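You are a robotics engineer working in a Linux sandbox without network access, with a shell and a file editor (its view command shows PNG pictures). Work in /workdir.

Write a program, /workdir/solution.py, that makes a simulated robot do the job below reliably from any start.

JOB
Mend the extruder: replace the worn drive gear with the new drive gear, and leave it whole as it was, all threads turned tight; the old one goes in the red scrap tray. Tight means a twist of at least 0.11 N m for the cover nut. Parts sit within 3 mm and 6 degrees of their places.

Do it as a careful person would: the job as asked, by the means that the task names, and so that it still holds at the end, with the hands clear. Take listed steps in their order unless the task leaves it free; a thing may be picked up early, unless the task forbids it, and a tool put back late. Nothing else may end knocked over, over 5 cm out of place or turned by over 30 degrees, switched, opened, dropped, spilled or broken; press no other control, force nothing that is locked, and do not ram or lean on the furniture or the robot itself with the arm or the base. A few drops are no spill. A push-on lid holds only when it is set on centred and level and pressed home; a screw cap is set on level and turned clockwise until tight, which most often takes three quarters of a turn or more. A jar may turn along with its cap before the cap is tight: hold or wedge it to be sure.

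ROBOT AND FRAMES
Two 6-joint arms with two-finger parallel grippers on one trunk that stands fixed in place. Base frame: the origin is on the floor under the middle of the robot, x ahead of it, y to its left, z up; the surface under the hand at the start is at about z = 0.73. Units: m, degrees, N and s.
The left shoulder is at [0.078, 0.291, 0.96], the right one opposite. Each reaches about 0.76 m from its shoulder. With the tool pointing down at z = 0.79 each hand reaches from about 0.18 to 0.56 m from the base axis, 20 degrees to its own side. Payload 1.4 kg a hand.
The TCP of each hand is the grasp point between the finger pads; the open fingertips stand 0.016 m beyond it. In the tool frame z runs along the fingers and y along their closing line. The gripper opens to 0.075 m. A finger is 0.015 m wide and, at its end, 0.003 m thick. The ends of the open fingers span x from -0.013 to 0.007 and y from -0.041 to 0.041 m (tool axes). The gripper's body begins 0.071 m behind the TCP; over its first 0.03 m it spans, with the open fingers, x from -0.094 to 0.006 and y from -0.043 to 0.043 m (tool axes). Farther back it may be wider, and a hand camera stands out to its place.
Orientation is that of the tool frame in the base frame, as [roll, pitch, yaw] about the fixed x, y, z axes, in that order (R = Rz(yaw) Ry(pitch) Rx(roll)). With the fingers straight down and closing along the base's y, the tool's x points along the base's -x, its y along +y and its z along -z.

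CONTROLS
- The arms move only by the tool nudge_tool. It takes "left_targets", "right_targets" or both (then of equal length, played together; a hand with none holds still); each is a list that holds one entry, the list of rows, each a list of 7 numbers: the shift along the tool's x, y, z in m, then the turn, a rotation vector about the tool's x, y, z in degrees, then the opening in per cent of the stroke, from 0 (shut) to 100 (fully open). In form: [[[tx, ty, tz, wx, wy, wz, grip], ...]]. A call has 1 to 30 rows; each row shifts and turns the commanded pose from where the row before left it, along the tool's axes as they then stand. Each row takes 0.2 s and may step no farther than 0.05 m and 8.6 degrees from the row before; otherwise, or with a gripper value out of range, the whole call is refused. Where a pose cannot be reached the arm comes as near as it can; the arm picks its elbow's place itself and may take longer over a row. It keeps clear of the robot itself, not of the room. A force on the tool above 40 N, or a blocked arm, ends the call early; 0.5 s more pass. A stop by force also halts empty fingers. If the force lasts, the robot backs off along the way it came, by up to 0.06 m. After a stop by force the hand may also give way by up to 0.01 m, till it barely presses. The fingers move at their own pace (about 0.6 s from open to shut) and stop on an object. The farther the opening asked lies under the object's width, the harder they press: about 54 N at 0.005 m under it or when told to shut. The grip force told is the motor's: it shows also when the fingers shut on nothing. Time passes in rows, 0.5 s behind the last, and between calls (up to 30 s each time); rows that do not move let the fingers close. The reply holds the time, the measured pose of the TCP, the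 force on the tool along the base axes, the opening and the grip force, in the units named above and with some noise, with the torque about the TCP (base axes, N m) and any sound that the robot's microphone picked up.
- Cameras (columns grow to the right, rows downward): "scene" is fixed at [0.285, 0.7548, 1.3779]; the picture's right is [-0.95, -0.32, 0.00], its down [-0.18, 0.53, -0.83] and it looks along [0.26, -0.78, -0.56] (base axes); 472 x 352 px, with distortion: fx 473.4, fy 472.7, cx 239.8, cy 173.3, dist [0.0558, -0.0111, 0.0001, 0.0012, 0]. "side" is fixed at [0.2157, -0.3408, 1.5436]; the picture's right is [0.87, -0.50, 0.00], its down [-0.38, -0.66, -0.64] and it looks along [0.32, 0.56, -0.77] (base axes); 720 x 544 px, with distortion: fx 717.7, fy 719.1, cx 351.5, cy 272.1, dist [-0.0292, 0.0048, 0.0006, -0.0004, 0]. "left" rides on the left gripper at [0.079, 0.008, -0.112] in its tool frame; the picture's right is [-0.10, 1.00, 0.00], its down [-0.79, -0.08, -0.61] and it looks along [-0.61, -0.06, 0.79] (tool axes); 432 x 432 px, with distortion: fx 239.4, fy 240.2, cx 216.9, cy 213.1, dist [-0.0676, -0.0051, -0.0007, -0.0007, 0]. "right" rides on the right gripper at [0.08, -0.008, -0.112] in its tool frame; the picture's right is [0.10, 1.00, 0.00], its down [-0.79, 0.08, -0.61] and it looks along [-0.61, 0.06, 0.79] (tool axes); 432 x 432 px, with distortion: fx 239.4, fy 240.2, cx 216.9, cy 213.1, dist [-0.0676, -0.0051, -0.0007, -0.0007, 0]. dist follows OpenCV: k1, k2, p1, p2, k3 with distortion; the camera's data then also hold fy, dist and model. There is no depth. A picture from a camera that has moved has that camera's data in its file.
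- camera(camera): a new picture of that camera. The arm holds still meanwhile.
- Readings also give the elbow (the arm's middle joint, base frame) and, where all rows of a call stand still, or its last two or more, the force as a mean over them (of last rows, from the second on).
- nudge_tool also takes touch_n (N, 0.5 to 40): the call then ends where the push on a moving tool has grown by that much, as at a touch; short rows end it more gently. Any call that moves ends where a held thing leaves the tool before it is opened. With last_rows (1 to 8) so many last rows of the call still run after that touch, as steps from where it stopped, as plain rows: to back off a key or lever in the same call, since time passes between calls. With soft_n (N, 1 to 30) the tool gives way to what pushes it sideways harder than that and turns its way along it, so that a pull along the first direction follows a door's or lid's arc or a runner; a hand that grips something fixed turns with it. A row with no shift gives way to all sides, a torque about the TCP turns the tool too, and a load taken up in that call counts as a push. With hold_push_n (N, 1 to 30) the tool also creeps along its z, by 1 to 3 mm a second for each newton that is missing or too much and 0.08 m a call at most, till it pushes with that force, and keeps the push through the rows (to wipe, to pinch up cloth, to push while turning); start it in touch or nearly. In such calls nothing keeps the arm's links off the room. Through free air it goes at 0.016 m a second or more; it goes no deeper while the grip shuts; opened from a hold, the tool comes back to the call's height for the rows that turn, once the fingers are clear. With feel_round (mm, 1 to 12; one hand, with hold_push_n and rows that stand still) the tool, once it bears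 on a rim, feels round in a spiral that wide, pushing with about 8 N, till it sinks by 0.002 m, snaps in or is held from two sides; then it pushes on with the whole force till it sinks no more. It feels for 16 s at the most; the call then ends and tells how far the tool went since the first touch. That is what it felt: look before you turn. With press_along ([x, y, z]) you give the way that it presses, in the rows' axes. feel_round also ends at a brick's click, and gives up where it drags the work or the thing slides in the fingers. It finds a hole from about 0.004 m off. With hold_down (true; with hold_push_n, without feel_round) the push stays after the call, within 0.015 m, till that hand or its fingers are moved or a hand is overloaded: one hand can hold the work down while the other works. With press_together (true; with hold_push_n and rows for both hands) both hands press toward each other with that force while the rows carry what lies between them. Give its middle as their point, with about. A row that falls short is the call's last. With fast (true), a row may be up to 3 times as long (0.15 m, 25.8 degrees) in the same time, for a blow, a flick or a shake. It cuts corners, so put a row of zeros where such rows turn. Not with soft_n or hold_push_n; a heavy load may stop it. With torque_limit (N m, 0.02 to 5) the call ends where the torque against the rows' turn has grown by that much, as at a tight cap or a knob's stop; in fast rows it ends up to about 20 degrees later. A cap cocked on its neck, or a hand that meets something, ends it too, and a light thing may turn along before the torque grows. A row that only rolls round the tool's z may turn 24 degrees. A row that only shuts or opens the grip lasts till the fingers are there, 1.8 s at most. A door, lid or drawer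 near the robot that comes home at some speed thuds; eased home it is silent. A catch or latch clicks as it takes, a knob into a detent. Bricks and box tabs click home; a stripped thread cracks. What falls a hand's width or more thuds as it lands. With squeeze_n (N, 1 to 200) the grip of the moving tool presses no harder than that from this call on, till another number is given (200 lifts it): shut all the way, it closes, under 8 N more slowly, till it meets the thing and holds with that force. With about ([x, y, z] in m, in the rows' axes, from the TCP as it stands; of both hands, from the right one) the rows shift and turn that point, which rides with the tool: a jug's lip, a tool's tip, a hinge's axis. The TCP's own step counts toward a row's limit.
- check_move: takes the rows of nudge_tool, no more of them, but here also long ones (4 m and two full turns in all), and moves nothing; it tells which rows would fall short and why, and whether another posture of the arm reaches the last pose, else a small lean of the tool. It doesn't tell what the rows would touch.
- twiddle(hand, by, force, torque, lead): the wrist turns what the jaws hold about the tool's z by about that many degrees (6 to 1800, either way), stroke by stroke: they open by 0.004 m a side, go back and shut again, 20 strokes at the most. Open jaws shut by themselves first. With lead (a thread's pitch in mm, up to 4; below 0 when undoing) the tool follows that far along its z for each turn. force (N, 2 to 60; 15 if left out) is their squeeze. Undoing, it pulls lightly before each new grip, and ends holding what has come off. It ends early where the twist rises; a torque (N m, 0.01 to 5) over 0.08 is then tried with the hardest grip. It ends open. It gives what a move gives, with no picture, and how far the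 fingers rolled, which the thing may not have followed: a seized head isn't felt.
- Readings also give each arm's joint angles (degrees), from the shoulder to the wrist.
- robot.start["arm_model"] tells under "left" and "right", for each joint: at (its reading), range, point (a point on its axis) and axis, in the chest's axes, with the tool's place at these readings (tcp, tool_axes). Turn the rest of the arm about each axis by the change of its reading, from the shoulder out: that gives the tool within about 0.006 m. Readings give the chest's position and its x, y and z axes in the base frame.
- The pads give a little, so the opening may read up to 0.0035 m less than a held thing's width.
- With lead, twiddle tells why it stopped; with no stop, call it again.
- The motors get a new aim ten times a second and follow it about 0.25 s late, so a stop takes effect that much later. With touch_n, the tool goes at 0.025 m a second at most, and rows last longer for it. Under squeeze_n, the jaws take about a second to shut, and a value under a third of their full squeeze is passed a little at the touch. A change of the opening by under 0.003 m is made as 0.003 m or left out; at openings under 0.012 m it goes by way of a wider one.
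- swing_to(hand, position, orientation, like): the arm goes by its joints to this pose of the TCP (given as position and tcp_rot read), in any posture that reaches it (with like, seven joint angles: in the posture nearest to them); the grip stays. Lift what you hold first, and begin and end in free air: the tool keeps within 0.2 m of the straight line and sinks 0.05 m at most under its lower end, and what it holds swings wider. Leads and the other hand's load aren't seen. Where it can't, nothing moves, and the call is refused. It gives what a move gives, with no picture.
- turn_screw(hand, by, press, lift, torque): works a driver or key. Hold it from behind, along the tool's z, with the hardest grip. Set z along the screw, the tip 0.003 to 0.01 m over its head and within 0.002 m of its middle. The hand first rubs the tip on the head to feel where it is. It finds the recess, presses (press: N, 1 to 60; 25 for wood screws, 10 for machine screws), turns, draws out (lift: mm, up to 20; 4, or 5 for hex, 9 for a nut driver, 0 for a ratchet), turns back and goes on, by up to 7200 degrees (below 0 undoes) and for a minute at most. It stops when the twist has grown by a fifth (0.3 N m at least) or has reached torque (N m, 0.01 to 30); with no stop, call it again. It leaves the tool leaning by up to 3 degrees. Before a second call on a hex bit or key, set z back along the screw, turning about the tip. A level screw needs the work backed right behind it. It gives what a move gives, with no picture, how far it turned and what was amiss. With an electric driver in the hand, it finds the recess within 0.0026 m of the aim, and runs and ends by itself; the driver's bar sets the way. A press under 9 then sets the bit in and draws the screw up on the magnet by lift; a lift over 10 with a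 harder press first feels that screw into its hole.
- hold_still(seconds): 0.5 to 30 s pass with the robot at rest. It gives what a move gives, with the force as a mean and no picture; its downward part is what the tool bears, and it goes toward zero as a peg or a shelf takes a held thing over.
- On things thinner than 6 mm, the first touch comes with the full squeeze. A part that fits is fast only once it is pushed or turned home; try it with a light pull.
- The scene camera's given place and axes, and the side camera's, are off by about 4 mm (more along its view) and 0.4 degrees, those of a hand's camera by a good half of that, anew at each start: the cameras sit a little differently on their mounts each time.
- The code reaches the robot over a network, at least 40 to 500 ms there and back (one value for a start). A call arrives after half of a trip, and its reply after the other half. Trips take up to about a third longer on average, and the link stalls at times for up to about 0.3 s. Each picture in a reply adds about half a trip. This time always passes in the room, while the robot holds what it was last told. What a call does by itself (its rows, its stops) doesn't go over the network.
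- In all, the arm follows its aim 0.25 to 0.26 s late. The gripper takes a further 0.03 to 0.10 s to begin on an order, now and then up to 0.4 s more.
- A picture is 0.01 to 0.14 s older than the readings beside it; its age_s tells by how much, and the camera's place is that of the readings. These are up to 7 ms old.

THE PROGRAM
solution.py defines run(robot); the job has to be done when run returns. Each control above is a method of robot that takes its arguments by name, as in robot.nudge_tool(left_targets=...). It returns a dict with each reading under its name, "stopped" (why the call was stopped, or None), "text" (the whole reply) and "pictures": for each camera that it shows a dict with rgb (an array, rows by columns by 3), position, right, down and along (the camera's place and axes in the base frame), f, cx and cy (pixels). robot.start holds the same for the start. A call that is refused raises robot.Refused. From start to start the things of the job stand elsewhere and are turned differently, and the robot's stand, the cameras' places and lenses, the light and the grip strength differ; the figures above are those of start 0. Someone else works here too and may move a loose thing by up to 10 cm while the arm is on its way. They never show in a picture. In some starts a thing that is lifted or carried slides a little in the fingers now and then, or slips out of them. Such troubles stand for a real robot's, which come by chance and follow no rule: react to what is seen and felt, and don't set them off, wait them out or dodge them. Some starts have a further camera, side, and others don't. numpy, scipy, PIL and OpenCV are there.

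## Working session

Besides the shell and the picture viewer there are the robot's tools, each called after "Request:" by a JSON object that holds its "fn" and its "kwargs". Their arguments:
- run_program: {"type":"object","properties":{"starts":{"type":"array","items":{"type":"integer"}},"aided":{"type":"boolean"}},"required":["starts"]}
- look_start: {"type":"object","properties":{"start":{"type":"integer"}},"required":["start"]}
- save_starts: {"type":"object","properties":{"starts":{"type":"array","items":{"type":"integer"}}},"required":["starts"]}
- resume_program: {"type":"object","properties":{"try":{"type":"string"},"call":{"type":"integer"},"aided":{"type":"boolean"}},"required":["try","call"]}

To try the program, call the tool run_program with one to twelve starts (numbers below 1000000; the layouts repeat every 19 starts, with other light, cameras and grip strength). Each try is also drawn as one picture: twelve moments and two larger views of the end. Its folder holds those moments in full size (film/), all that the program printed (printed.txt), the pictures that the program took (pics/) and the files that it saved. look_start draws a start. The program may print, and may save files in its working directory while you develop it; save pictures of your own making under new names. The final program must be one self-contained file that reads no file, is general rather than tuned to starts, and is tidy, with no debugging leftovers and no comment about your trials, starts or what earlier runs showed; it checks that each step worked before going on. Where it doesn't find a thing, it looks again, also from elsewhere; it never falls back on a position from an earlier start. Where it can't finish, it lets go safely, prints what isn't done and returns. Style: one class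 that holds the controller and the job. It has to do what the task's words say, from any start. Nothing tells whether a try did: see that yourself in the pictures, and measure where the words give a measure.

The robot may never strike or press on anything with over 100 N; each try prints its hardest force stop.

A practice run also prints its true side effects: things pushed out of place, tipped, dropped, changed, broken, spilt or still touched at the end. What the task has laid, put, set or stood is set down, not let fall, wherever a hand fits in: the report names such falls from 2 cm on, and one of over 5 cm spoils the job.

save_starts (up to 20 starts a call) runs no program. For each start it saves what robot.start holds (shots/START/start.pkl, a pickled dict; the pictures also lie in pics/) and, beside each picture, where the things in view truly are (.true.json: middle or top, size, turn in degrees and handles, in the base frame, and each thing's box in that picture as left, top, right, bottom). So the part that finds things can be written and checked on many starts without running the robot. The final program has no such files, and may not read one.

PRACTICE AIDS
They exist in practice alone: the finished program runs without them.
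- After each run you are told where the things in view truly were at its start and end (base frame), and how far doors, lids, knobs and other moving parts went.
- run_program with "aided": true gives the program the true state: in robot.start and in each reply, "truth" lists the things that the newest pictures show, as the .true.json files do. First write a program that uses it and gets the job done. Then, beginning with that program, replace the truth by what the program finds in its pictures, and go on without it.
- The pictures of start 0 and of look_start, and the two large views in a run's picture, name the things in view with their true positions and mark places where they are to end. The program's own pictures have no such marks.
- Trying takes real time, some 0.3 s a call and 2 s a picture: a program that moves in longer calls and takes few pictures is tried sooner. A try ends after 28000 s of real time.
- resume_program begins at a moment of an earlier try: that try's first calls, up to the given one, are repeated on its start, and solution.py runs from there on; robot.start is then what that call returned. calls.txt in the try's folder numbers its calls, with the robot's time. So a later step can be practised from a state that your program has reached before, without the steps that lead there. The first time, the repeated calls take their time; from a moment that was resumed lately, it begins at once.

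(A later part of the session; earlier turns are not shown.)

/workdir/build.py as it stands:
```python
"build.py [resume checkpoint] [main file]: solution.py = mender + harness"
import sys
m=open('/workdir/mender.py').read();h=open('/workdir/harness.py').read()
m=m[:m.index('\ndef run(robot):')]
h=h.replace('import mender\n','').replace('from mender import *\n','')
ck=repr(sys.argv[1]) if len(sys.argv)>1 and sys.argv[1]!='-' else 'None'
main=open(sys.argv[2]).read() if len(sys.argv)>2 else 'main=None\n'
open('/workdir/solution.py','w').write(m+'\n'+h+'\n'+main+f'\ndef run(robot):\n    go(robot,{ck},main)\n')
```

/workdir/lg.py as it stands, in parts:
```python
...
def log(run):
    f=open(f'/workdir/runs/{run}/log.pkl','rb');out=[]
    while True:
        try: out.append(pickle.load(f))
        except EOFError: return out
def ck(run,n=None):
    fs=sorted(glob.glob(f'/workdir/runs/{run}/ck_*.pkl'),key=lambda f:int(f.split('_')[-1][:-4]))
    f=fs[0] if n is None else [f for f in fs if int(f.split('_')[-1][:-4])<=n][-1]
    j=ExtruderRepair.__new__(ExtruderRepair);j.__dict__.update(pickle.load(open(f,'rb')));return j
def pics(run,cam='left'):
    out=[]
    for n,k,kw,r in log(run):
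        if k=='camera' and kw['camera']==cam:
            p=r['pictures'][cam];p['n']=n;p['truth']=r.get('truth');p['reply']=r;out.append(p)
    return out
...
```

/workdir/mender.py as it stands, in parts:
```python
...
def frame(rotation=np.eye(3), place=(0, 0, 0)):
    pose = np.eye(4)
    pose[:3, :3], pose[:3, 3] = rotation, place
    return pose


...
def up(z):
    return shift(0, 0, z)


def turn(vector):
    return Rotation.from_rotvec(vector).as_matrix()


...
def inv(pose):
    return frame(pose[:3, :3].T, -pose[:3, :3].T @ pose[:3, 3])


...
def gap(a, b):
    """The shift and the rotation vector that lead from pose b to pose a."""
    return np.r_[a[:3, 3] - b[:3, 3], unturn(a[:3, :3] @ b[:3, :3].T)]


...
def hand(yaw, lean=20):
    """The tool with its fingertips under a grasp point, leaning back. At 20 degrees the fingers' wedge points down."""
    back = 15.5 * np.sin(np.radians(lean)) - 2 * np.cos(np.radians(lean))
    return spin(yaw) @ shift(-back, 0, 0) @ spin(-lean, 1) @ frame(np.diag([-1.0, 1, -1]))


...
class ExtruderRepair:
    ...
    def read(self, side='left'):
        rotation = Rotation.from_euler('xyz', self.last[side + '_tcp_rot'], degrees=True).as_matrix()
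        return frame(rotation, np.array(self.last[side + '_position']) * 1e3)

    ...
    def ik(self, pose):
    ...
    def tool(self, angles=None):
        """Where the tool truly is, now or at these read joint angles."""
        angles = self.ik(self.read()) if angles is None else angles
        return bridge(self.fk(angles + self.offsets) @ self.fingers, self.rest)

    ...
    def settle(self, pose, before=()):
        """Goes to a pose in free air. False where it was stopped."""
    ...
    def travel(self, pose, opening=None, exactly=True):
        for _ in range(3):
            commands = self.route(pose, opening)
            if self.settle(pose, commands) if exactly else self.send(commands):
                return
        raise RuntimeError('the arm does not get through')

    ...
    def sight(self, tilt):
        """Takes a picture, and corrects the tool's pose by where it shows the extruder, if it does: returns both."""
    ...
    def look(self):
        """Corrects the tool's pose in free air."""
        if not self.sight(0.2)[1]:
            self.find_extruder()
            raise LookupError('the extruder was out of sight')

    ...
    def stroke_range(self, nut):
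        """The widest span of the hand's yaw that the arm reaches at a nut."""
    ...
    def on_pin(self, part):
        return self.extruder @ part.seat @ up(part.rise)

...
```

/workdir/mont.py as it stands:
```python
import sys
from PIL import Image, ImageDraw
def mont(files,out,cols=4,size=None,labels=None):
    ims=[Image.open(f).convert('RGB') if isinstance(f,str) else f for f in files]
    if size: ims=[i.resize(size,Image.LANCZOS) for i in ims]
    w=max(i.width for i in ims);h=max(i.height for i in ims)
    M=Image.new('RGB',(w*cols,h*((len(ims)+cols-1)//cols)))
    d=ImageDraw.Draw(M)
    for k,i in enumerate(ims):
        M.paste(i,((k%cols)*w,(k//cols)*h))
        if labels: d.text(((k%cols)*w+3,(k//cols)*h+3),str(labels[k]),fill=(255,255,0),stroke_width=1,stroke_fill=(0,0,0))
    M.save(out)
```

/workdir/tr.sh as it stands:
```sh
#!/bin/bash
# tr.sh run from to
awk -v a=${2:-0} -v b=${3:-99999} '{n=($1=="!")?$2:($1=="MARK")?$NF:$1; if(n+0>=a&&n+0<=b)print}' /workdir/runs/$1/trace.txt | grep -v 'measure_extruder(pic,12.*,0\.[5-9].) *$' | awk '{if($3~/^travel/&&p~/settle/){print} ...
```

```bash
cd /workdir && python3 - <<'E'
from lg import *
L=log('031_start9');j=ck('031_start9',63)
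print(np.degrees(j.arm.limits))
for n,k,kw,r in L:
    if n in(64,): 
        print(np.array(kw['left_targets'][0])*[1e3,1e3,1e3,1,1,1,1],{a:b for a,b in kw.items() if a!='left_targets'});print(r['text'][:700])
# calibration residuals
P=[p for p in pics('031_start9') if p['n']<12]
j.rest=np.zeros(6)
for p in P:
    e=[f for f in p['fits'] if f[0]=='extruder'][-1][1][0]
    seen=j.extruder@inv(e)@inv(j.mount);print(p['n'],np.degrees(p['joints']),gap(seen,j.tool(p['joints']))*[1,1,1,57.3,57.3,57.3])
E
grep -h "sight" runs/031_start9/trace.txt | grep -o "^ *[0-9]* \|<[-0-9. ]* y[-0-9]* t[0-9]*> w\|rest\[[^]]*\]" | paste - - - | sed -n 1,70p | cut -c1-110
```

```text
[[-148.  -88.    2.  -88.    2. -118.]
 [ 173.  118.  175.   88.  178.  118.]]
[[  0.     0.     0.     0.     0.     0.    44.  ]
 [  0.     0.2   -2.     7.29   0.27  20.06  44.  ]
 [  0.     0.9   -1.2    7.26   0.24  20.02  44.  ]
 [  0.1    1.3   -0.9    7.24   0.25  20.01  44.  ]
 [  0.4    1.5   -0.5    7.22   0.26  19.99  44.  ]
 [  0.8    1.6   -0.2    7.21   0.28  19.97  44.  ]
 [  1.2    1.5    0.3    7.23   0.29  19.95  44.  ]
 [  1.4    1.1    0.5    7.23   0.29  19.92  44.  ]
 [  1.6    0.6    0.9    7.23   0.29  19.91  44.  ]
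 [  0.     0.     0.     0.     0.     0.    23.33]
 [ -1.7   -0.1   -0.8   -7.23  -0.28 -19.91  23.33]
 [ -1.8   -0.7   -0.5   -7.23  -0.3  -19.93  23.33]
 [ -1.6   -0.9   -0.1   -7.23  -0.29 -19.95  23.33]
 [ -1.2   -1.2    0.3   -7.21  -0.28 -19.98  23.33]
 [ -0.9   -1.3    0.7   -7.22  -0.26 -19.99  23.33]
 [ -0.5   -1.     1.1   -7.24  -0.25 -20.02  23.33]
 [ -0.3   -0.7    1.3   -7.27  -0.25 -20.02  23.33]
 [ -0.2   -0.     1.6   -7.28  -0.26 -20.03  23.33]] {'fast': True}
clock: 197.0
left_position: [0.5323, 0.0275, 0.8474]
left_tcp_rot: [-171.5, 19.0, -119.2]
left_ft_force: [-4.0, 2.4, -0.1]
left_moment: [-0.01, 0.04, -0.05]
left_width: 0.0216
left_gripper_force: 32.0
left_joint angles: [31.3, 64.9, 0.0, 34.8, 72.1, 109.1, 89.3]
left_elbow: [0.2811, 0.165, 1.0719]
right_position: [0.2706, -0.3601, 0.9593]
right_tcp_rot: [-179.9, -0.1, 179.9]
right_ft_force: [0.0, -0.2, 0.4]
right_moment: [0.04, 0.01, -0.02]
right_width: 0.0749
right_gripper_force: 0.0
right_joint angles: [-13.2, -2.0, 0.0, 111.3, 70.8, 90.1, -13.2]
right_elbow: [0.0711, -0.3018, 1.2242]
left joints allow a turn about the tool's z of: [10.0, -20.0]
chest position: [-0.0001, 0.0001, 0.9599]
ch
3 [24.77 54.59 39.27 75.96 90.1   0.22] [ 0.88  2.65  2.03 -0.58  1.79  0.01]
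5 [26.67 45.6  66.83 43.41 91.13  0.82] [-0.17 -0.68 -0.64 -0.22 -0.46  0.13]
7 [ 28.03  49.33  59.76  62.48 109.01  76.2 ] [ 0.27 -0.77 -1.49  1.01 -0.07  0.55]
9 [ 23.96  47.73  62.87  59.97  69.94 -75.73] [-0.82 -0.48  0.39  0.76 -0.47  0.1 ]
11 [ 24.24  26.57  98.99  25.82  80.47 -18.2 ] [-0.12 -0.75 -0.41 -0.94 -2.33 -0.37]
  17 	<-2.1 2.5 55.7 y-55 t20> w	rest[-0.4  0.4 -0.  -0.  -0.4  0.2]
  19 	<-1.6 3.5 31.4 y-55 t20> w	rest[-0.5  0.9  0.5 -0.  -0.1  0.2]
  21 	<-1.6 3.1 30.8 y-55 t20> w	rest[-0.5  0.5 -0.2 -0.2 -0.8  0.3]
  22 	<-2.0 3.1 30.6 y-55 t21> w	rest[-0.9  0.5 -0.4 -0.5 -1.7  0.2]
  24 	<-1.8 2.3 48.5 y-55 t21> w	rest[-0.6 -0.  -0.2 -0.4 -1.3  0.1]
  32 	<-2.5 35.2 50.4 y-21 t20> w	rest[ 1.6 -1.1 -0.3 -0.3 -0.1 -0.3]
  34 	<-2.5 36.6 27.6 y-21 t20> w	rest[ 2.2 -0.5 -0.4 -0.4 -0.3 -0.4]
  50 	<-0.7 35.3 32.8 y-21 t20> w	rest[ 2.7 -0.1 -1.  -0.6 -0.3 -0.9]
  51 	<-0.4 35.9 32.2 y-22 t21> w	rest[ 3.   0.5 -1.6 -1.3 -0.5 -1.5]
  53 	<-0.4 35.6 40.4 y-22 t20> w	rest[ 3.3  0.3 -2.1 -1.7  0.1 -1.7]
  60 	<-3.8 -33.0 50.8 y-32 t20> w	rest[-0.9  0.  -0.8 -0.1 -0.2 -0.9]
  62 	<-3.8 -33.4 27.7 y-31 t20> w	rest[-1.2  0.1 -0.9 -0.1 -0.  -1.1]
  78 	<-0.3 -31.2 31.8 y-30 t21> w	rest[ 0.8  1.9 -1.2 -0.2 -0.4  0.1]
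  79 	<-0.6 -30.8 32.0 y-31 t21> w	rest[ 0.5  2.2 -1.  -1.2 -0.9 -0.7]
  81 	<-1.5 -32.0 40.8 y-30 t21> w	rest[-0.3  1.3 -1.  -0.6 -0.6 -0.4]
  89 	<-0.6 4.7 40.1 y-90 t20> w	rest[-0.8  1.3 -0.5 -0.1 -0.2  0.2]
  91 	<0.3 4.5 19.2 y-90 t20> w	rest[-0.7  2.4 -0.8 -0.1 -0.2  0.3]
  93 	<0.8 4.3 20.3 y-90 t20> w	rest[-1.2  2.2 -0.3 -0.  -0.3  0.3]
 104 	<-0.4 2.6 32.9 y-90 t21> w	rest[-0.6 -0.5 -0.8 -0.6 -0.3  0.2]
 106 	<0.6 2.9 10.5 y-90 t20> w	rest[-0.8 -0.6 -1.2 -0.4 -0.1  0.2]
 108 	<-0.2 1.5 9.8 y-90 t20> w	rest[-0.9 -0.7 -1.8 -0.2 -0.   0.2]
 130 	<0.5 3.0 69.1 y-90 t20> w	rest[-0.4 -0.4 -0.9 -0.4 -0.3  0.2]
 132 	<-0.3 4.2 52.8 y-90 t20> w	rest[-0.4 -0.4 -0.6 -0.3 -0.4  0.2]
 134 	<0.9 4.5 35.7 y-90 t21> w	rest[-0.6  0.2 -1.1 -1.1 -0.5  0.3]
 136 	<0.3 4.0 7.5 y-90 t20> w	rest[-0.9 -0.6 -1.  -0.7 -0.4  0.3]
 145 	<-1.4 3.2 56.2 y-90 t20> w	rest[-0.7 -0.2 -3.4 -0.1 -0.   0. ]
 147 	<0.5 4.1 44.3 y-90 t20> w	rest[-0.3  0.8 -3.4  0.1  0.1 -0.1]
 149 	<0.1 2.6 44.6 y-90 t21> w	rest[-0.3  0.3 -3.1  0.   0.  -0.1]
 151 	<-0.4 2.8 31.1 y-90 t20> w	rest[-0.5 -0.1 -2.7  0.8  0.2 -0.3]
 153 	<-0.2 2.8 15.2 y-90 t19> w	rest[-0.8  0.2 -2.7  1.9 -0.1  0.1]
 163 	<-3.6 35.2 56.8 y4 t19> w	rest[ 1.4 -0.2  0.2  0.1  0.1  0.1]
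 165 	<-2.5 34.0 43.6 y4 t20> w	rest[ 1.7 -0.5  0.4 -0.   0.  -0.1]
 167 	<-3.2 33.7 34.9 y4 t20> w	rest[ 2.2 -1.   0.4 -0.2  0.2 -0.5]
 169 	<-0.6 37.5 34.9 y-64 t20> w	rest[ 2.3  0.3  0.1 -0.7 -0.2  0.7]
 171 	<-0.3 37.5 34.5 y-65 t20> w	rest[ 2.2 -0.9 -1.6 -0.9  0.  -0.3]
 203 	<-3.4 -34.8 54.2 y-5 t20> w	rest[ 0.8 -0.4 -1.6  0.   0.   1. ]
 205 	<-2.5 -34.2 41.5 y-6 t20> w	rest[ 1.5  0.6 -1.4  0.   0.   1.1]
 207 	<-1.3 -35.7 39.2 y-6 t20> w	rest[ 2.3  0.8 -2.7  0.  -0.4  1.1]
 209 	<-3.6 -35.9 36.2 y-6 t19> w	rest[ 2.1 -0.2 -3.1 -0.  -0.4  1. ]
 211 	<-2.1 -35.2 30.9 y-6 t19> w	rest[ 2.2 -0.8 -2.5  1.2  0.1  1.1]
 213 	<-1.8 -33.9 30.7 y-75 t19> w	rest[-0.8 -2.  -2.1  0.6 -2.5  1. ]
 215 	<-1.3 -31.5 31.7 y-75 t20> w	rest[-1.6 -0.4 -3.   0.5 -2.6  0.9]
 250 	<-1.6 2.8 63.8 y-54 t20> w	rest[ 0.9 -1.3  0.6 -0.   0.   1. ]
 252 	<-2.0 3.4 47.0 y-55 t20> w	rest[ 1.  -1.2  0.  -0.   0.   1. ]
 254 	<1.4 2.2 31.2 y-56 t20> w	rest[ 3.4 -1.6 -2.8 -1.3  2.1  0.4]
 258 	<-2.9 2.8 32.2 y-55 t23> w	rest[-0.8 -0.1 -0.6 -0.9 -2.5  0.9]
 259 	<-3.0 3.0 32.3 y-55 t23> w	rest[-0.9  0.1 -0.5 -0.9 -2.5  0.9]
 261 	<-2.5 2.7 32.1 y-54 t22> w	rest[-0.7 -0.5 -1.2 -0.9 -2.4  1.1]
```

```bash
cd /workdir && cat > w6.py <<'E'
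import sys
from lg import *
from scipy.spatial.transform import Rotation
run=sys.argv[1];a,b=int(sys.argv[2]),int(sys.argv[3]);j=ck(run,0);C=j.read();j2=ck(run,a)
np.set_printoptions(precision=1)
for n,k,kw,r in log(run):
    if k!='nudge_tool': continue
    j.last=r
    if 'left_targets' in kw:
        for row in kw['left_targets'][0]: C=C@frame(turn(np.radians(row[3:6])),np.array(row[:3])*1e3)
    if a<=n<=b: print(n,'read-cmd',gap(j.read(),C)*[1,1,1,57.3,57.3,57.3],'q',np.degrees(j.ik(j.read())-j.ik(C)),'elbow %.0f/%.0f'%(r['left_joint angles'][3],np.degrees(j.ik(C))[2]),'w%.0f'%(r['left_width']*1e3),r['left_ft_force'],r['stopped'] or '')
    if r['stopped']: C=j.read()
E
python3 w6.py 031_start9 2 12;python3 w6.py 031_start9 44 82; python3 w6.py 031_start9 205 241
```

```text
2 read-cmd [ 0.5  0.4  1.8 -0.1 -0.2  0.1] q [-0.1 -0.1 -0.2  0.1  0.   0.1] elbow 40/40 w75 [-0.9, -0.2, 0.1] 
4 read-cmd [ 0.2  0.1 -0.4  0.1  0.   0.1] q [ 0.   0.1 -0.1  0.1  0.1  0.1] elbow 67/67 w75 [0.4, -0.2, 0.3] 
6 read-cmd [-0.9 -0.2 -0.4  0.1  0.1  0.1] q [0.1 0.  0.1 0.1 0.1 0.2] elbow 60/60 w75 [0.3, -0.2, -0.5] 
8 read-cmd [-0.9  0.1 -1.7  0.   0.1 -0. ] q [ 0.  -0.1  0.5 -0.4 -0.  -0. ] elbow 62/62 w75 [0.3, 0.1, -0.5] 
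10 read-cmd [ 0.1  0.2  0.7  0.  -0.1 -0.1] q [-0.  -0.1 -0.   0.1 -0.  -0.2] elbow 99/99 w75 [0.1, -0.1, 0.2] 
12 read-cmd [-1.4  1.3 -3.2  0.2  0.6 -0.2] q [-0.1 -0.2  0.9 -0.3 -0.3 -0.2] elbow 38/37 w75 [-2.9, 1.9, -0.6] 
44 read-cmd [ 2.2 -0.1  2.2 -0.2 -0.5  0. ] q [-0.1 -0.1 -0.2 -0.2 -0.  -0.1] elbow 56/56 w21 [-0.9, 2.1, -0.7] 
45 read-cmd [ 2.1 -0.8  2.5 -0.5 -0.3 -0.1] q [-0.1 -0.  -0.5  0.  -0.3 -0.2] elbow 56/56 w21 [-4.4, 2.5, 0.6] 
46 read-cmd [ 2.1 -1.4  3.6 -0.5 -0.8 -0.1] q [ 0.  -0.6  0.4 -0.7 -0.1 -0.1] elbow 56/56 w21 [-0.4, 1.1, 2.4] 
47 read-cmd [ 1.1 -1.6  1.9 -0.5 -0.5 -0.1] q [ 0.  -0.4  0.4 -0.6 -0.2 -0.1] elbow 56/56 w22 [-4.8, 2.9, 0.5] 
48 read-cmd [ 2.1 -0.4  0.3 -0.3 -0.3  0.1] q [-0.1  0.1 -0.2 -0.3 -0.2  0.1] elbow 77/77 w21 [-2.5, 1.9, 1.4] 
49 read-cmd [ 1.6 -1.2  0.7 -0.2 -0.3  0.1] q [ 0.   0.1 -0.2 -0.3 -0.1  0.1] elbow 77/77 w21 [-1.1, 0.3, -0.1] 
52 read-cmd [-0.6 -0.  -0.7  0.1  0.1  0. ] q [0.  0.1 0.  0.1 0.1 0. ] elbow 76/76 w21 [-0.4, 0.3, -0.4] 
54 read-cmd [-0.3  0.1 -0.9  0.1  0.1 -0. ] q [ 0.   0.1 -0.1  0.1  0.  -0. ] elbow 65/65 w21 [0.0, -0.3, 0.2] 
56 read-cmd [-0.  -0.3  4.  -0.1  0.  -0.2] q [-0.  -0.4 -0.2  0.5 -0.1 -0.2] elbow 66/66 w21 [-3.2, 2.4, 1.6] 
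57 read-cmd [ 0.3 -0.5  8.1 -0.2 -0.1 -0.1] q [-0.  -0.9 -0.2  0.9 -0.1 -0.1] elbow 66/66 w21 [0.1, 0.2, 2.6] 
58 read-cmd [-1.7  1.  -5.6  0.4  0.6 -0.1] q [ 0.   0.7 -0.1  0.1 -0.  -0.1] elbow 64/63 w37 [0.2, 0.4, -0.4] 
59 read-cmd [-0.2  0.3 -0.9 -0.   0.  -0. ] q [-0.  -0.1  0.3 -0.2 -0.1 -0. ] elbow 61/60 w37 [-0.9, 0.4, -0.8] 
61 read-cmd [-0.8 -0.2 -0.7 -0.   0.1  0.1] q [ 0.1 -0.1  0.3 -0.2  0.   0.1] elbow 63/63 w37 [-1.1, 0.4, -0.2] 
63 read-cmd [10.9 -6.7 14.3 -2.1 -3.1 -0.1] q [-0.1 -1.7  0.4 -2.6 -0.2 -0.1] elbow 33/33 w21 [-4.2, 2.0, 0.5] 
64 read-cmd [ 7.9 -8.  13.6 -2.3 -2.9 -0. ] q [ 0.1 -2.6  2.3 -3.4 -0.5  0.2] elbow 35/32 w22 [-4.0, 2.4, -0.1] 
65 read-cmd [ 9.3 -7.5 15.3 -2.1 -2.9 -0.5] q [ 0.1 -1.9  0.5 -2.4 -0.4 -0.4] elbow 33/32 w21 [2.2, -1.9, 0.7] 
66 read-cmd [ 9.2 -7.8 14.1 -2.4 -3.  -0.3] q [ 0.  -2.3  1.6 -3.3 -0.5 -0.3] elbow 34/32 w22 [-1.9, 0.2, 1.8] 
67 read-cmd [10.3 -7.5 14.6 -2.3 -3.  -0.1] q [-0.  -1.4 -0.2 -2.1 -0.4 -0.1] elbow 32/32 w21 [-2.5, 2.6, 1.7] 
68 read-cmd [ 9.5 -8.9 13.2 -2.7 -2.7 -0.3] q [-0.  -1.6  0.5 -2.7 -0.9 -0.2] elbow 33/32 w22 [-3.5, 1.7, 0.8] 
69 read-cmd [10.1 -8.9 13.  -2.5 -3.2 -0. ] q [ 0.1 -1.9  1.1 -3.2 -0.5  0.2] elbow 33/32 w22 [1.9, -1.9, 2.1] 
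70 read-cmd [ 9.2 -7.2 13.3 -2.6 -2.9 -0.1] q [-0.1 -2.5  2.3 -3.6 -0.7 -0.1] elbow 34/32 w21 [-3.2, 1.4, 0.0] 
71 read-cmd [10.2 -9.2 15.1 -2.7 -3.1 -0.2] q [ 0.1 -1.7  0.2 -2.6 -0.7 -0.1] elbow 32/32 w22 [-1.0, 0.7, 0.3] 
72 read-cmd [11.3 -6.7 13.8 -2.4 -3.1  0. ] q [-0.1 -1.6  0.5 -2.8 -0.4 -0.1] elbow 32/32 w21 [2.6, -2.8, 1.6] 
73 read-cmd [12.1 -9.1 18.  -2.6 -3.4 -0. ] q [ 0.  -1.1 -1.6 -1.6 -0.5  0.1] elbow 30/31 w22 [-3.5, -0.1, 1.9] 
74 read-cmd [ 10.6 -11.   16.4  -2.5  -3.5  -0.2] q [ 0.3 -1.4 -0.6 -2.3 -0.3  0.2] elbow 31/31 w21 [-3.6, 2.0, 2.4] 
75 read-cmd [10.2 -8.3 13.3 -2.8 -3.  -0.2] q [-0.1 -2.2  1.7 -3.6 -0.8 -0.2] elbow 33/31 w22 [-3.5, 2.0, 0.8] 
76 read-cmd [ 4.2 -0.7  3.6 -0.6 -0.6  0. ] q [-0.2  0.1 -0.8 -0.1 -0.3 -0.1] elbow 62/62 w22 [2.3, -1.9, -0.2] 
77 read-cmd [ 0.3  0.4 -0.9 -0.3  0.1 -0.1] q [-0.2 -0.   0.3 -0.4 -0.4 -0.1] elbow 63/62 w21 [-0.5, 0.9, -0.4] 
80 read-cmd [-0.5 -0.2 -0.8  0.1  0.2 -0.1] q [ 0.   0.2 -0.3  0.3 -0.1 -0.1] elbow 61/61 w21 [-0.2, 1.0, 0.8] 
82 read-cmd [-1.3  0.5 -1.6  0.1  0.3 -0.1] q [ 0.   0.2  0.1  0.  -0.1 -0.1] elbow 129/129 w21 [0.1, 0.1, -0.2] 
206 read-cmd [ 2.1 -0.   0.4 -0.1 -0.2  0.9] q [-0.1  0.4 -0.7  0.3  0.3  0.7] elbow 60/60 w21 [-0.8, -0.1, -0.3] 
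208 read-cmd [ 0.8  0.6 -3.   0.2  0.1  0.7] q [-0.   0.5 -0.3  0.   0.4  0.6] elbow 59/60 w21 [-0.1, -0.2, -0.4] 
210 read-cmd [ 3.8 -0.2  2.9 -0.2 -0.6  0.8] q [-0.1  0.2 -0.9  0.2  0.4  0.6] elbow 60/61 w21 [0.0, -0.7, 1.7] 
212 read-cmd [ 6.5 -0.3  6.2 -0.4 -1.5  1.2] q [-0.2 -0.6 -0.1 -1.1  0.6  1. ] elbow 55/55 w21 [-1.1, 0.7, 0.5] 
214 read-cmd [ 2.4  1.6 -6.5  0.2  0.2  0.9] q [-0.2  0.9 -0.2 -0.6  0.3  0.6] elbow 54/54 w21 [4.9, -2.5, -1.0] 
216 read-cmd [ 1.2  0.4 -0.3  0.1 -0.2  0.7] q [-0.   0.   0.  -0.3  0.3  0.6] elbow 55/55 w21 [3.2, -2.1, -0.3] 
217 read-cmd [14.  -8.4 13.3 -1.9 -4.1  0.7] q [ 0.2 -1.6  0.6 -3.8  0.3  0.9] elbow 34/34 w21 [2.4, -1.8, 2.0] 
218 read-cmd [14.3 -5.4 12.7 -1.3 -4.   0.7] q [ 0.  -1.3  0.  -3.1  0.7  0.7] elbow 34/34 w22 [-3.5, 0.9, 0.8] 
219 read-cmd [14.8 -5.8 13.1 -1.3 -4.1  0.6] q [ 0.1 -1.2 -0.4 -3.   0.8  0.7] elbow 34/34 w21 [-4.0, 1.6, 1.1] 
220 read-cmd [16.3 -7.2 14.1 -1.5 -4.5  0.5] q [ 0.2 -1.1 -0.7 -3.1  0.8  0.6] elbow 34/34 w21 [0.9, -0.3, 1.6] 
221 read-cmd [15.8 -6.5 15.8 -1.6 -4.6  0.5] q [ 0.1 -1.7  0.1 -3.4  0.7  0.5] elbow 34/34 w22 [3.2, -1.5, 1.0] 
222 read-cmd [15.4 -5.8 12.7 -1.4 -4.3  0.5] q [ 0.1 -1.3 -0.  -3.3  0.8  0.5] elbow 34/34 w21 [-4.7, 0.8, 0.7] 
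223 read-cmd [16.1 -5.  12.1 -1.4 -4.4  1. ] q [-0.  -1.6  0.6 -3.9  0.8  0.9] elbow 35/34 w22 [1.3, -1.2, 1.4] 
224 read-cmd [15.1 -4.1 12.9 -1.5 -4.1  0.8] q [-0.2 -1.8  0.8 -3.6  0.6  0.6] elbow 35/34 w21 [2.2, -2.2, 1.4] 
225 read-cmd [13.8 -3.9 12.1 -1.2 -3.8  0.9] q [-0.1 -1.6  0.7 -3.3  0.7  0.8] elbow 35/35 w22 [-2.4, 1.0, 0.6] 
226 read-cmd [ 8.7 -2.9  6.8 -1.7 -1.8  1.2] q [-0.3 -0.2 -0.9 -1.  -0.4  1. ] elbow 36/37 w33 [-5.3, 3.1, 0.4] 
227 read-cmd [14.1 -4.2 16.8 -1.3 -4.2  1.1] q [-0.  -2.2  0.9 -3.3  0.9  1.1] elbow 35/35 w21 [-3.3, 0.8, 2.0] 
228 read-cmd [ 3.9 -0.3  1.2 -1.  -0.7  1. ] q [-0.3 -0.3  0.4 -1.  -0.4  0.8] elbow 38/37 w33 [-3.7, 1.7, -1.6] 
229 read-cmd [15.4 -5.1 13.8 -1.4 -4.2  1. ] q [-0.  -1.4 -0.1 -3.2  0.8  1. ] elbow 35/35 w22 [2.6, -1.5, 3.7] 
230 read-cmd [ 6.5 -3.7  5.4 -1.4 -1.4  1. ] q [-0.1  0.  -1.1 -0.5 -0.4  0.9] elbow 36/37 w34 [1.9, -1.3, -0.5] 
231 read-cmd [14.6 -5.9 14.9 -1.4 -4.2  0.9] q [ 0.1 -1.8  0.5 -3.5  0.8  1. ] elbow 35/35 w21 [-2.7, 1.3, 0.7] 
232 read-cmd [ 6.9 -2.7  4.6 -1.  -1.4  1.1] q [-0.2  0.4 -1.6 -0.2 -0.1  1. ] elbow 36/37 w33 [-3.8, 2.7, 0.2] 
233 read-cmd [ 5.2 -1.8  1.5 -0.3 -1.1  8.8] q [ 0.2 -3.3  6.3 -7.4  1.1  9.5] elbow 41/35 w21 [-0.1, 0.0, 0.7] stopped in row 9 (left hand): the torque grew by the amount asked; the commanded pose is now the measured one
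234 read-cmd [-0.1  0.  -0.1  0.   0.1 -0. ] q [-0.   0.2 -0.3  0.2 -0.  -0. ] elbow 41/41 w21 [-0.1, 0.9, 0.3] 
235 read-cmd [ 0.2  0.3  0.5 -0.   0.2  2.1] q [-0.  -0.4  0.7 -0.9  0.1  2.2] elbow 38/37 w21 [1.0, -1.1, 0.9] 
236 read-cmd [ 8.  -3.8 11.  -1.8 -2.1  0.6] q [-0.2 -1.2  0.  -1.4 -0.4  0.4] elbow 36/36 w33 [-5.5, 3.3, 0.0] 
237 read-cmd [  6.2  -9.7   6.6  -9.3   7.6 165.8] q [  3.8  -3.    4.6  -6.1  39.4 169.5] elbow 40/35 w21 [-4.2, 2.9, -1.0] stopped in row 3 (left hand): the torque grew by the amount asked; the commanded pose is now the measured one
238 read-cmd [ 0.1 -0.1  0.2  0.   0.   0. ] q [ 0.   0.1 -0.2  0.1  0.   0. ] elbow 40/40 w21 [-3.0, 2.2, -0.4] 
239 read-cmd [-1.1  0.9 -0.6  0.   0.3  2.2] q [ 0.   0.4 -0.7  1.3  0.3  2.3] elbow 42/43 w21 [-0.8, 0.1, -0.2] 
240 read-cmd [-1.   1.8 -0.5 -0.   0.1  2.8] q [-0.   0.1 -0.2  1.1  0.5  2.9] elbow 46/46 w21 [1.2, -2.2, 1.7] 
241 read-cmd [-1.1  2.  -0.8  0.1  0.1  3.3] q [ 0.   0.2 -0.2  1.2  0.8  3.3] elbow 49/49 w21 [1.4, -2.2, 1.3] 
```

```bash
cd /workdir && cat > m2.py <<'E'
def main(j):
    nut=j.nuts[1];low,high=j.stroke_range(nut);print('range',low,high)
    axis=frame(place=j.on_pin(nut)[:3,3])@up(nut.hold+14)
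    j.travel(up(15)@axis@hand((low+high)/2),40);j.look()
    for y in np.r_[np.linspace(low,high,7),np.linspace(high,low,4)[1:]]:
        j.rest=np.zeros(6);j.settle(axis@hand(y));j.sight(1.5);print('yaw',y,'joints',j.last['left_joint angles'])
E
python3 build.py 031_start9/ck_58.pkl m2.py
```

```text
(no output)
```

Request:
{"fn": "resume_program", "kwargs": {"try": "031_start9", "call": 58, "aided": true}}

```text
start 9: the program ran to its end; ended at 232 s after 22 calls; force stops 0; side effects: none; picture: runs/032_start9/film.png
truly, at the start (base frame, m): new drive gear middle [0.442, 0.116, 0.747], turned -62.0 degrees; extruder cover middle [0.525, 0.08, 0.804], turned -90.0 degrees; cover nut middle [0.525, 0.115, 0.815], turned -90.0 degrees; cover nut middle [0.525, 0.045, 0.815], turned -90.0 degrees; feed wheel middle [0.525, 0.08, 0.819], turned -90.0 degrees; red scrap tray top [0.566, -0.066, 0.743], turned -105.0 degrees; extruder body middle [0.525, 0.08, 0.78], turned -90.0 degrees; printer repair board middle [0.535, 0.08, 0.741], turned -90.0 degrees; scrap tray middle [0.566, -0.066, 0.75], turned -105.0 degrees
truly, at the end (base frame, m): new drive gear middle [0.442, 0.116, 0.747], turned -62.0 degrees; extruder cover middle [0.525, 0.08, 0.804], turned -90.0 degrees; cover nut middle [0.471, 0.008, 0.746], turned 25.0 degrees; cover nut middle [0.525, 0.045, 0.815], turned -89.0 degrees; feed wheel middle [0.563, 0.261, 0.745], turned -40.0 degrees; red scrap tray top [0.566, -0.066, 0.743], turned -105.0 degrees; extruder body middle [0.525, 0.08, 0.78], turned -90.0 degrees; printer repair board middle [0.535, 0.08, 0.741], turned -90.0 degrees; scrap tray middle [0.566, -0.066, 0.75], turned -105.0 degrees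; extruder leaflet middle [0.784, 0.155, 0.863], turned -89.0 degrees; yellow bench cloth middle [0.606, -0.383, 0.749], its own corners [[0.542, -0.316, 0.739], [0.591, -0.387, 0.73], [0.579, -0.429, 0.742], [0.66, -0.312, 0.731]], 25% lying open
cpu 2.067426967 clock 231.8
```

```bash
cd /workdir; cat runs/032_start9/trace.txt | grep -E "sight|yaw|range|measure" | sed 's/w[0-9.]* g[0-9]* //' | cut -c1-170
```

```text
range -115 55
  60  184  measure_extruder(pic,12,(2,2,1.50,0.20,0.20,1)) -> (<25.8 -64.6 154.7 y-113 t58>,0.71) 
  60  184 sight(0.20) -> (pic,True) <-3.4 -33.4 57.1 y-32 t20> F[-0.4  0.4  0.5] Mz0.00 rest[-1.  -0.4 -0.7  0.  -0.1 -0.8]
  62  190  measure_extruder(pic,12,(2,2,1.50,1.50,1.50,1)) -> (<-16.7 -56.1 136.8 y130 t57>,0.56) 
  62  190 sight(1.50) -> (pic,True) <-3.1 -31.8 41.5 y-117 t19> F[-3.7  1.3 -0.3] Mz-0.01 rest[-5.8  1.3 -3.   0.8 -0.2 -0.8]
yaw -115.0 joints [27.1, 65.9, 0.0, 32.0, 77.3, 69.5, -85.7]
  64  194  measure_extruder(pic,12,(2,2,1.50,1.50,1.50,1)) -> (<-0.3 -53.2 132.8 y174 t55>,0.76) 
  64  194 sight(1.50) -> (pic,True) <-2.5 -30.8 35.8 y-88 t18> F[-0.8 -0.1  0.6] Mz-0.03 rest[-1.4  0.2 -2.6  2.   0.9 -0.5]
yaw -86.66666666666667 joints [27.4, 57.0, 0.0, 50.7, 58.7, 72.3, -55.7]
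  66  198  measure_extruder(pic,12,(2,2,1.50,1.50,1.50,1)) -> (<13.8 -58.2 136.8 y-140 t59>,0.68) 
  66  198 sight(1.50) -> (pic,True) <-4.3 -33.3 42.5 y-60 t21> F[0.1 0.5 1. ] Mz-0.02 rest[-2.3 -0.1 -0.8 -0.6 -1.6 -1.1]
yaw -58.333333333333336 joints [28.4, 52.0, 0.0, 59.2, 47.7, 79.6, -26.7]
  68  203  measure_extruder(pic,12,(2,2,1.50,1.50,1.50,1)) -> (<25.7 -50.5 145.8 y-113 t58>,0.66) 
  68  203 sight(1.50) -> (pic,True) <-3.7 -32.5 40.6 y-32 t21> F[-4.1  2.2 -0.4] Mz0.01 rest[-0.7  0.5 -1.  -0.7 -0.6 -1. ]
yaw -30.0 joints [29.2, 50.9, 0.0, 61.9, 43.8, 89.2, 1.3]
  70  207  measure_extruder(pic,12,(2,2,1.50,1.50,1.50,1)) -> (<31.3 -41.6 158.6 y-96 t58>,0.61) 
  70  207 sight(1.50) -> (pic,True) <-2.7 -34.4 39.5 y-2 t20> F[-0.1  0.  -0.4] Mz0.01 rest[ 0.8  0.1 -2.4  0.8 -0.1  0.2]
yaw -1.6666666666666714 joints [30.2, 52.2, 0.0, 59.2, 47.3, 99.0, 29.3]
  72  212  measure_extruder(pic,12,(2,2,1.50,1.50,1.50,1)) -> (<28.3 -29.6 171.1 y-81 t58>,0.59) 
  72  212 sight(1.50) -> (pic,True) <-3.6 -34.9 36.3 y26 t20> F[ 1.7 -0.7  0.3] Mz0.00 rest[ 0.5  1.4 -3.9  0.7 -0.2  0. ]
yaw 26.666666666666657 joints [31.0, 57.0, 0.0, 50.3, 58.3, 106.2, 58.1]
  74  216  measure_extruder(pic,12,(2,2,1.50,1.50,1.50,1)) -> (<15.5 -21.2 182.6 y-60 t58>,0.66) 
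  74  216 sight(1.50) -> (pic,True) <-6.5 -34.7 35.6 y54 t21> F[ 1.1 -0.7  0.7] Mz-0.01 rest[-5.   3.1 -5.7  0.6 -0.7 -0. ]
yaw 55.0 joints [31.2, 66.5, 0.0, 31.6, 76.7, 109.4, 87.7]
  76  221  measure_extruder(pic,12,(2,2,1.50,1.50,1.50,1)) -> (<32.2 -42.8 159.0 y-97 t58>,0.65) 
  76  221 sight(1.50) -> (pic,True) <-2.7 -35.8 40.3 y-2 t20> F[-1.3  0.8  0.3] Mz0.03 rest[ 0.7 -0.7 -2.5  0.9 -0.1  0.3]
yaw -1.6666666666666643 joints [30.3, 52.3, 0.0, 58.7, 47.6, 99.0, 29.1]
  78  227  measure_extruder(pic,12,(2,2,1.50,1.50,1.50,1)) -> (<13.5 -58.4 136.8 y-140 t59>,0.69) 
  78  227 sight(1.50) -> (pic,True) <-3.5 -32.2 43.7 y-60 t21> F[ 0.  -0.1  0. ] Mz0.01 rest[-2.3  0.1 -0.8 -0.6 -1.6 -1.1]
yaw -58.33333333333333 joints [28.2, 52.0, 0.0, 59.0, 47.8, 79.6, -26.7]
  80  232  measure_extruder(pic,12,(2,2,1.50,1.50,1.50,1)) -> (<-13.3 -52.0 135.3 y130 t57>,0.51) 
  80  232 sight(1.50) -> (pic,True) <-3.9 -29.6 39.7 y-116 t20> F[ 5.  -2.8  0. ] Mz-0.01 rest[-6.   3.4 -2.3 -0.3 -1.1 -0.1]
yaw -115.0 joints [27.1, 66.1, 0.0, 32.2, 77.2, 69.5, -85.6]
```

```bash
cd /workdir && python3 build.py; W=200 ./tr.sh 031_start13 190 202 | sed -f F.sed | grep -v follow_load | cut -c1-150;  W=200 ./tr.sh 031_start13 246 312 | sed -f F.sed | grep -vE 'follow_load|settle|travel' | cut -c1-170
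```

```text
 190 482 travel(<-162.3 76.6 -24.6 y-26 t20>,41) -> <-162.4 76.7 -24.6 y-26 t20> w41.1 g0 
 191 482 measure_loose(pic,cover nut 1,24,0.10) -> True [372.7 148.3 737.5]<-158.6 74.3 -72.5 y9 t0> q0.72 TRUE [371. 152. 737.] y90 t0 
 192 486 settle(<-161.7 75.8 -52.6 y-26 t20>) -> True <-161.5 75.8 -52.2 y-26 t20> w41.1 g0 
 193 486 measure_loose(pic,cover nut 1,8,0.10) -> True [372.6 148.8 737.5]<-158.7 74.8 -72.5 y9 t0> q0.64 TRUE [371. 152. 737.] y90 t0 
 194 487 close_on(cover nut 1,<-158.7 74.8 -72.5 y9 t0>) -> <-161.6 75.5 -52.2 y-26 t20> w21.6 g42 
 195 487 measure_loose(pic,cover nut 1,6,0.10) -> True [372.5 147.8 737.5]<-158.8 73.8 -72.5 y9 t1> q0.76 TRUE [370. 152. 737.] y90 t0 
 195 487 offer(cover nut 1,2.38,0)
 ! 196 stopped in row 6 (left hand): the held thing left the tool; the commanded pose is now the measured one stopped in row 6 (left hand): the held t
 196 488 find(cover nut 1)
 196 488 inspect(cover nut 1,[373. 147.7 733. ])
 197 491 travel(<-161.4 75.2 -22.0 y-26 t20>,41,False) -> <-161.4 75.4 -20.3 y-26 t20> w40.5 g0 
 198 491 measure_loose(pic,cover nut 1,26,3) -> True [372.3 148.5 738.4]<-159.0 74.5 -71.6 y-0 t0> q0.64 TRUE [371. 151. 737.] y68 t0 
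 198 491 inspect(cover nut 1,[373. 147.7 733. ]) -> True 
 198 491 put_on(cover nut 1)
 198 491 fetch(cover nut 1)
 198 491 pick_up(cover nut 1,[372.3 148.5 751.4],None,(20,26,32,38))
 199 496 travel(<-162.1 76.0 -23.6 y-26 t20>,41) -> <-162.8 76.6 -24.6 y-26 t20> w40.5 g0 
 200 496 measure_loose(pic,cover nut 1,24,3) -> True [372.4 148. 738.8]<-159.0 74.0 -71.3 y-0 t0> q0.71 TRUE [371. 151. 737.] y68 t0 
 201 500 settle(<-162.1 75.5 -51.3 y-26 t20>) -> True <-161.6 75.0 -50.4 y-26 t20> w40.5 g0 
 202 500 measure_loose(pic,cover nut 1,8,3) -> True [372.3 148.5 738.2]<-159.0 74.5 -71.8 y-0 t0> q0.65 TRUE [371. 151. 737.] y68 t0 
 246 610 measure_loose(pic,cover nut 2,6,0.10) -> True [357.8 209.3 736.5]<-173.4 135.4 -73.5 y8 t0> q0.71 TRUE [356. 212. 737.] y-123 t0 
 246 610 offer(cover nut 2,-5.12,0)
 248 617 sight(0.20) -> (pic,True) <-3.6 -33.4 57.5 y-5 t19> w21.0 g41  part<-0.9 -33.3 37.6 y19 t0> held[ 4. 0.2 19.7] q0.67  TRUE [527. 
 250 621 sight(0.20) -> (pic,True) <-1.5 -36.1 40.7 y-5 t20> w21.0 g41  part<0.8 -35.9 21.3 y20 t0> held[ 4.5 0.4 19. ] q0.66  TRUE [529
 251 624 glide(<-2.2 -35.2 31.9 y-5 t20>,1.50,1.00) -> <-0.9 -35.4 36.3 y-5 t20> w21.0 g41  part<1.5 -35.2 17.0 y19 t1> held[ 4.5 0.4 19. ] q0.66
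 251 624 drive_home(cover nut 2,-5.12)
 252 624 sight(1) -> (pic,True) <1.0 -37.8 34.3 y-3 t20> w21.0 g41  part<3.2 -36.6 15.1 y21 t3> held[ 4.6 0.3 18.8] q0.68  TRUE [529. 43
 252 624 catch_thread(cover nut 2)
 253 627 pull(cover nut 2,7)
 254 627 sight(1) -> (pic,True) <-0.4 -35.4 36.6 y-74 t19> w21.0 g41  part<0.8 -37.1 17.2 y-50 t1> held[ 4.5 0.4 19. ] q0.59  TRUE [526
 255 630 glide(<0.1 -34.7 44.1 y-75 t20>) -> <-0.0 -34.7 41.6 y-75 t20> w21.0 g41  part<1.0 -36.8 22.2 y-51 t0> held[ 4.5 0.4 19. ] q0.59
 256 630 sight(1) -> (pic,True) <-0.8 -35.5 40.6 y-74 t19> w21.0 g41  part<0.4 -37.5 20.9 y-50 t1> held[ 4.1 0.3 19.4] q0.68  TRUE [525
 256 630 pull(cover nut 2,7) -> True 
 256 630 catch_thread(cover nut 2) -> False 
 256 630 rescale(cover nut 2,0.62) -> size 11.69
 256 630 drive_home(cover nut 2,-5.12) -> False 
 256 630 offer(cover nut 2,-5.12,1)
 258 636 sight(0.20) -> (pic,True) <-2.5 -35.0 38.8 y-5 t20> w21.0 g41  part<0.4 -34.9 18.9 y19 t0> held[ 4. 0.3 19.8] q0.68  TRUE [527.
 259 639 glide(<-2.9 -35.0 32.5 y-5 t20>,2) -> <-1.5 -35.7 36.8 y-5 t20> w21.0 g41  part<1.6 -35.8 16.9 y19 t1> held[ 4. 0.3 19.8] q0.68
 261 648 glide(<-2.9 -35.0 32.5 y-5 t20>,1.50,1.00) -> <-1.3 -35.0 36.4 y-5 t20> w21.0 g41  part<1.8 -35.0 16.5 y19 t1> held[ 4. 0.3 19.8] q0.68
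 261 648 drive_home(cover nut 2,-5.12)
 262 648 sight(1) -> (pic,True) <1.0 -35.9 34.4 y-3 t20> w21.0 g41  part<3.9 -34.8 14.6 y21 t3> held[ 4.1 0.3 19.6] q0.70  TRUE [529. 4
 262 648 catch_thread(cover nut 2)
 263 651 pull(cover nut 2,7)
 264 651 sight(1) -> (pic,True) <-0.8 -34.0 35.6 y-74 t18> w21.0 g41  part<0.6 -36.3 15.6 y-50 t2> held[ 3.9 0.3 19.8] q0.58  TRUE [525
 265 654 glide(<0.1 -32.8 43.0 y-75 t20>) -> <0.1 -32.4 43.3 y-75 t19> w21.0 g41  part<1.3 -35.1 23.3 y-50 t0> held[ 3.9 0.3 19.8] q0.58
 266 654 sight(1) -> (pic,True) <-1.2 -33.0 42.6 y-74 t18> w21.0 g41  part<0.3 -35.5 22.4 y-51 t2> held[ 3.8 0.2 20. ] q0.66  TRUE [525
 266 654 pull(cover nut 2,7) -> True 
 266 654 catch_thread(cover nut 2) -> False 
 266 654 rescale(cover nut 2,0.05) -> size 11.69
 266 654 drive_home(cover nut 2,-5.12) -> False 
 266 654 offer(cover nut 2,-5.12,2)
 268 659 sight(0.20) -> (pic,True) <-9.1 -32.9 35.2 y-8 t19> w21.0 g42  part<-3.5 -33.5 16.2 y20 t2> held[ 0.8 0.1 19.8] q0.74  TRUE [52
 270 663 sight(0.20) -> (pic,True) <-8.3 -34.6 35.6 y-5 t16> w21.0 g41  part<-4.4 -34.2 16.7 y21 t1> held[ 1.6 0.2 19.2] q0.71  TRUE [52
 272 666 sight(0.20) -> (pic,True) <-8.3 -33.6 35.6 y-5 t16> w21.0 g41  part<-4.6 -33.2 16.8 y22 t1> held[ 1.7 0.2 19.1] q0.72  TRUE [52
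 273 669 glide(<-4.1 -35.4 31.2 y-5 t17>,2) -> <-8.3 -33.9 35.1 y-5 t16> w21.0 g41  part<-4.5 -33.4 16.3 y22 t1> held[ 1.7 0.2 19.1] q0.72
 275 679 glide(<-4.1 -35.4 31.2 y-5 t17>,1.50,1.00) -> <-8.2 -33.2 34.6 y-5 t16> w21.0 g41  part<-4.4 -32.6 15.9 y22 t1> held[ 1.7 0.2 19.1] q0.72
 275 679 drive_home(cover nut 2,-5.12)
 276 679 sight(1) -> (pic,True) <-6.6 -35.9 32.9 y-3 t17> w21.0 g41  part<-2.9 -34.2 14.3 y23 t3> held[ 1.8 0.3 18.9] q0.77  TRUE [526. 
 276 679 catch_thread(cover nut 2)
 277 682 pull(cover nut 2,7)
 278 682 sight(1) -> (pic,True) <-2.7 -28.2 33.7 y-73 t15> w21.0 g41  part<-0.5 -30.7 15.2 y-46 t3> held[ 1.8 0.2 18.8] q0.58  TRUE [52
 279 685 glide(<-3.9 -27.5 41.2 y-74 t16>) -> <-3.5 -26.6 35.6 y-74 t16> w21.0 g42  part<-1.6 -29.4 17.0 y-47 t2> held[ 1.8 0.2 18.8] q0.58
 280 685 sight(1) -> (pic,True) <-2.1 -28.9 34.2 y-73 t14> w21.0 g42  part<0.5 -31.5 16.1 y-47 t2> held[ 1. 0.6 18.5] q0.62  TRUE [526
 281 688 glide(<-3.9 -27.5 34.2 y-74 t16>) -> <-4.0 -27.0 35.0 y-74 t16> w21.0 g41  part<-1.3 -30.4 17.0 y-48 t3> held[ 1. 0.6 18.5] q0.62
 281 688 pull(cover nut 2,7) -> False 
 281 688 catch_thread(cover nut 2) -> True 
 281 688 screw_down(cover nut 2)
 282 691 stroke(cover nut 2,20,-80) -> True <0.3 -35.6 40.2 y-80 t21> w20.7 g26 
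 283 694 stroke(cover nut 2,20,-80) -> True <0.4 -36.5 41.1 y-80 t21> w20.7 g25 
 284 698 stroke(cover nut 2,20,-80) -> True <0.1 -36.8 40.4 y-80 t21> w20.7 g26 
 285 701 stroke(cover nut 2,20,-80) -> True <0.8 -37.1 41.0 y-80 t21> w20.7 g25 
 ! 286 stopped in row 11 (left hand): the held thing left the tool; the commanded pose is now the measured one stopped in row 11 (left hand): the held thing left the tool
 286 705 find(cover nut 2)
 286 705 inspect(cover nut 2,[531.6 39.3 811. ])
 288 707 measure_loose(pic,cover nut 2,26,3) -> False [531.6 39.3 821.5]<0.0 -35.0 11.5 y0 t0> q0.32 TRUE [525. 45. 819.] y90 t0 
 288 707 inspect(cover nut 2,[531.6 39.3 811. ]) -> False 
 291 714 spot_steel(pic,cover nut 2) -> ([532.4 38.9 811. ],[503.1 90.5 742. ],[510.8 47.5 811. ]) 
 291 714 inspect(cover nut 2,[532.4 38.9 811. ])
 293 725 measure_loose(pic,cover nut 2,26,3) -> False [531.6 39.3 821.5]<0.0 -35.0 11.5 y0 t0> q0.43 TRUE [525. 45. 819.] y90 t0 
 293 725 inspect(cover nut 2,[532.4 38.9 811. ]) -> False 
 293 725 inspect(cover nut 2,[503.1 90.5 742. ])
 295 728 measure_loose(pic,cover nut 2,26,3) -> False [531.6 39.3 821.5]<0.0 -35.0 11.5 y0 t0> q0.30 TRUE [525. 45. 819.] y90 t0 
 295 728 inspect(cover nut 2,[503.1 90.5 742. ]) -> False 
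 295 728 inspect(cover nut 2,[510.8 47.5 811. ])
 297 731 measure_loose(pic,cover nut 2,26,3) -> True [529. 39.8 823. ]<-2.6 -34.5 13.0 y-0 t0> q0.67 TRUE [525. 45. 819.] y90 t0 
 297 731 inspect(cover nut 2,[510.8 47.5 811. ]) -> True 
 297 731 put_on(cover nut 2)
 297 731 reach_seat(cover nut 2)
 299 738 sight(0.20) -> (pic,True) <-5.5 -31.8 54.1 y-30 t19> w36.0 g0  
 301 741 sight(0.20) -> (pic,True) <-2.4 -33.5 31.1 y-30 t20> w36.0 g0  
 302 743 close_on(cover nut 2,<0.0 -35.0 11.5 y0 t0>) -> <-1.9 -33.6 32.0 y-30 t21> w21.6 g42 
 303 743 sight(0.30) -> (pic,True) <-1.8 -33.5 31.3 y-30 t20> w21.6 g42  
 303 743 drive_home(cover nut 2,-5.12)
 304 743 sight(1) -> (pic,True) <-1.9 -34.0 31.5 y-30 t20> w21.6 g42  part<-1.1 -34.0 13.1 y12 t1> held[ 5.6 0.2 17.5] q0.60  TRUE [525. 
 304 743 screw_down(cover nut 2)
 305 746 stroke(cover nut 2,20,-80) -> True <1.8 -33.2 35.2 y-80 t20> w21.0 g31 
 306 750 stroke(cover nut 2,20,-80) -> True <0.3 -34.2 36.2 y-80 t20> w21.3 g31 
 307 753 stroke(cover nut 2,20,-80) -> True <0.5 -34.3 35.3 y-80 t21> w21.6 g31 
 308 757 stroke(cover nut 2,20,-80) -> True <0.8 -34.4 35.5 y-80 t20> w21.6 g31 
 309 760 stroke(cover nut 2,20,-80) -> True <0.6 -34.5 36.1 y-80 t21> w21.6 g31 
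 310 763 stroke(cover nut 2,20,-80) -> True <0.9 -33.9 34.9 y-80 t21> w21.3 g31 
 311 767 stroke(cover nut 2,20,-80) -> True <0.7 -35.0 34.6 y-80 t21> w21.3 g31 
 312 770 stroke(cover nut 2,20,-80) -> True <0.8 -34.1 34.6 y-80 t20> w21.6 g31 
```

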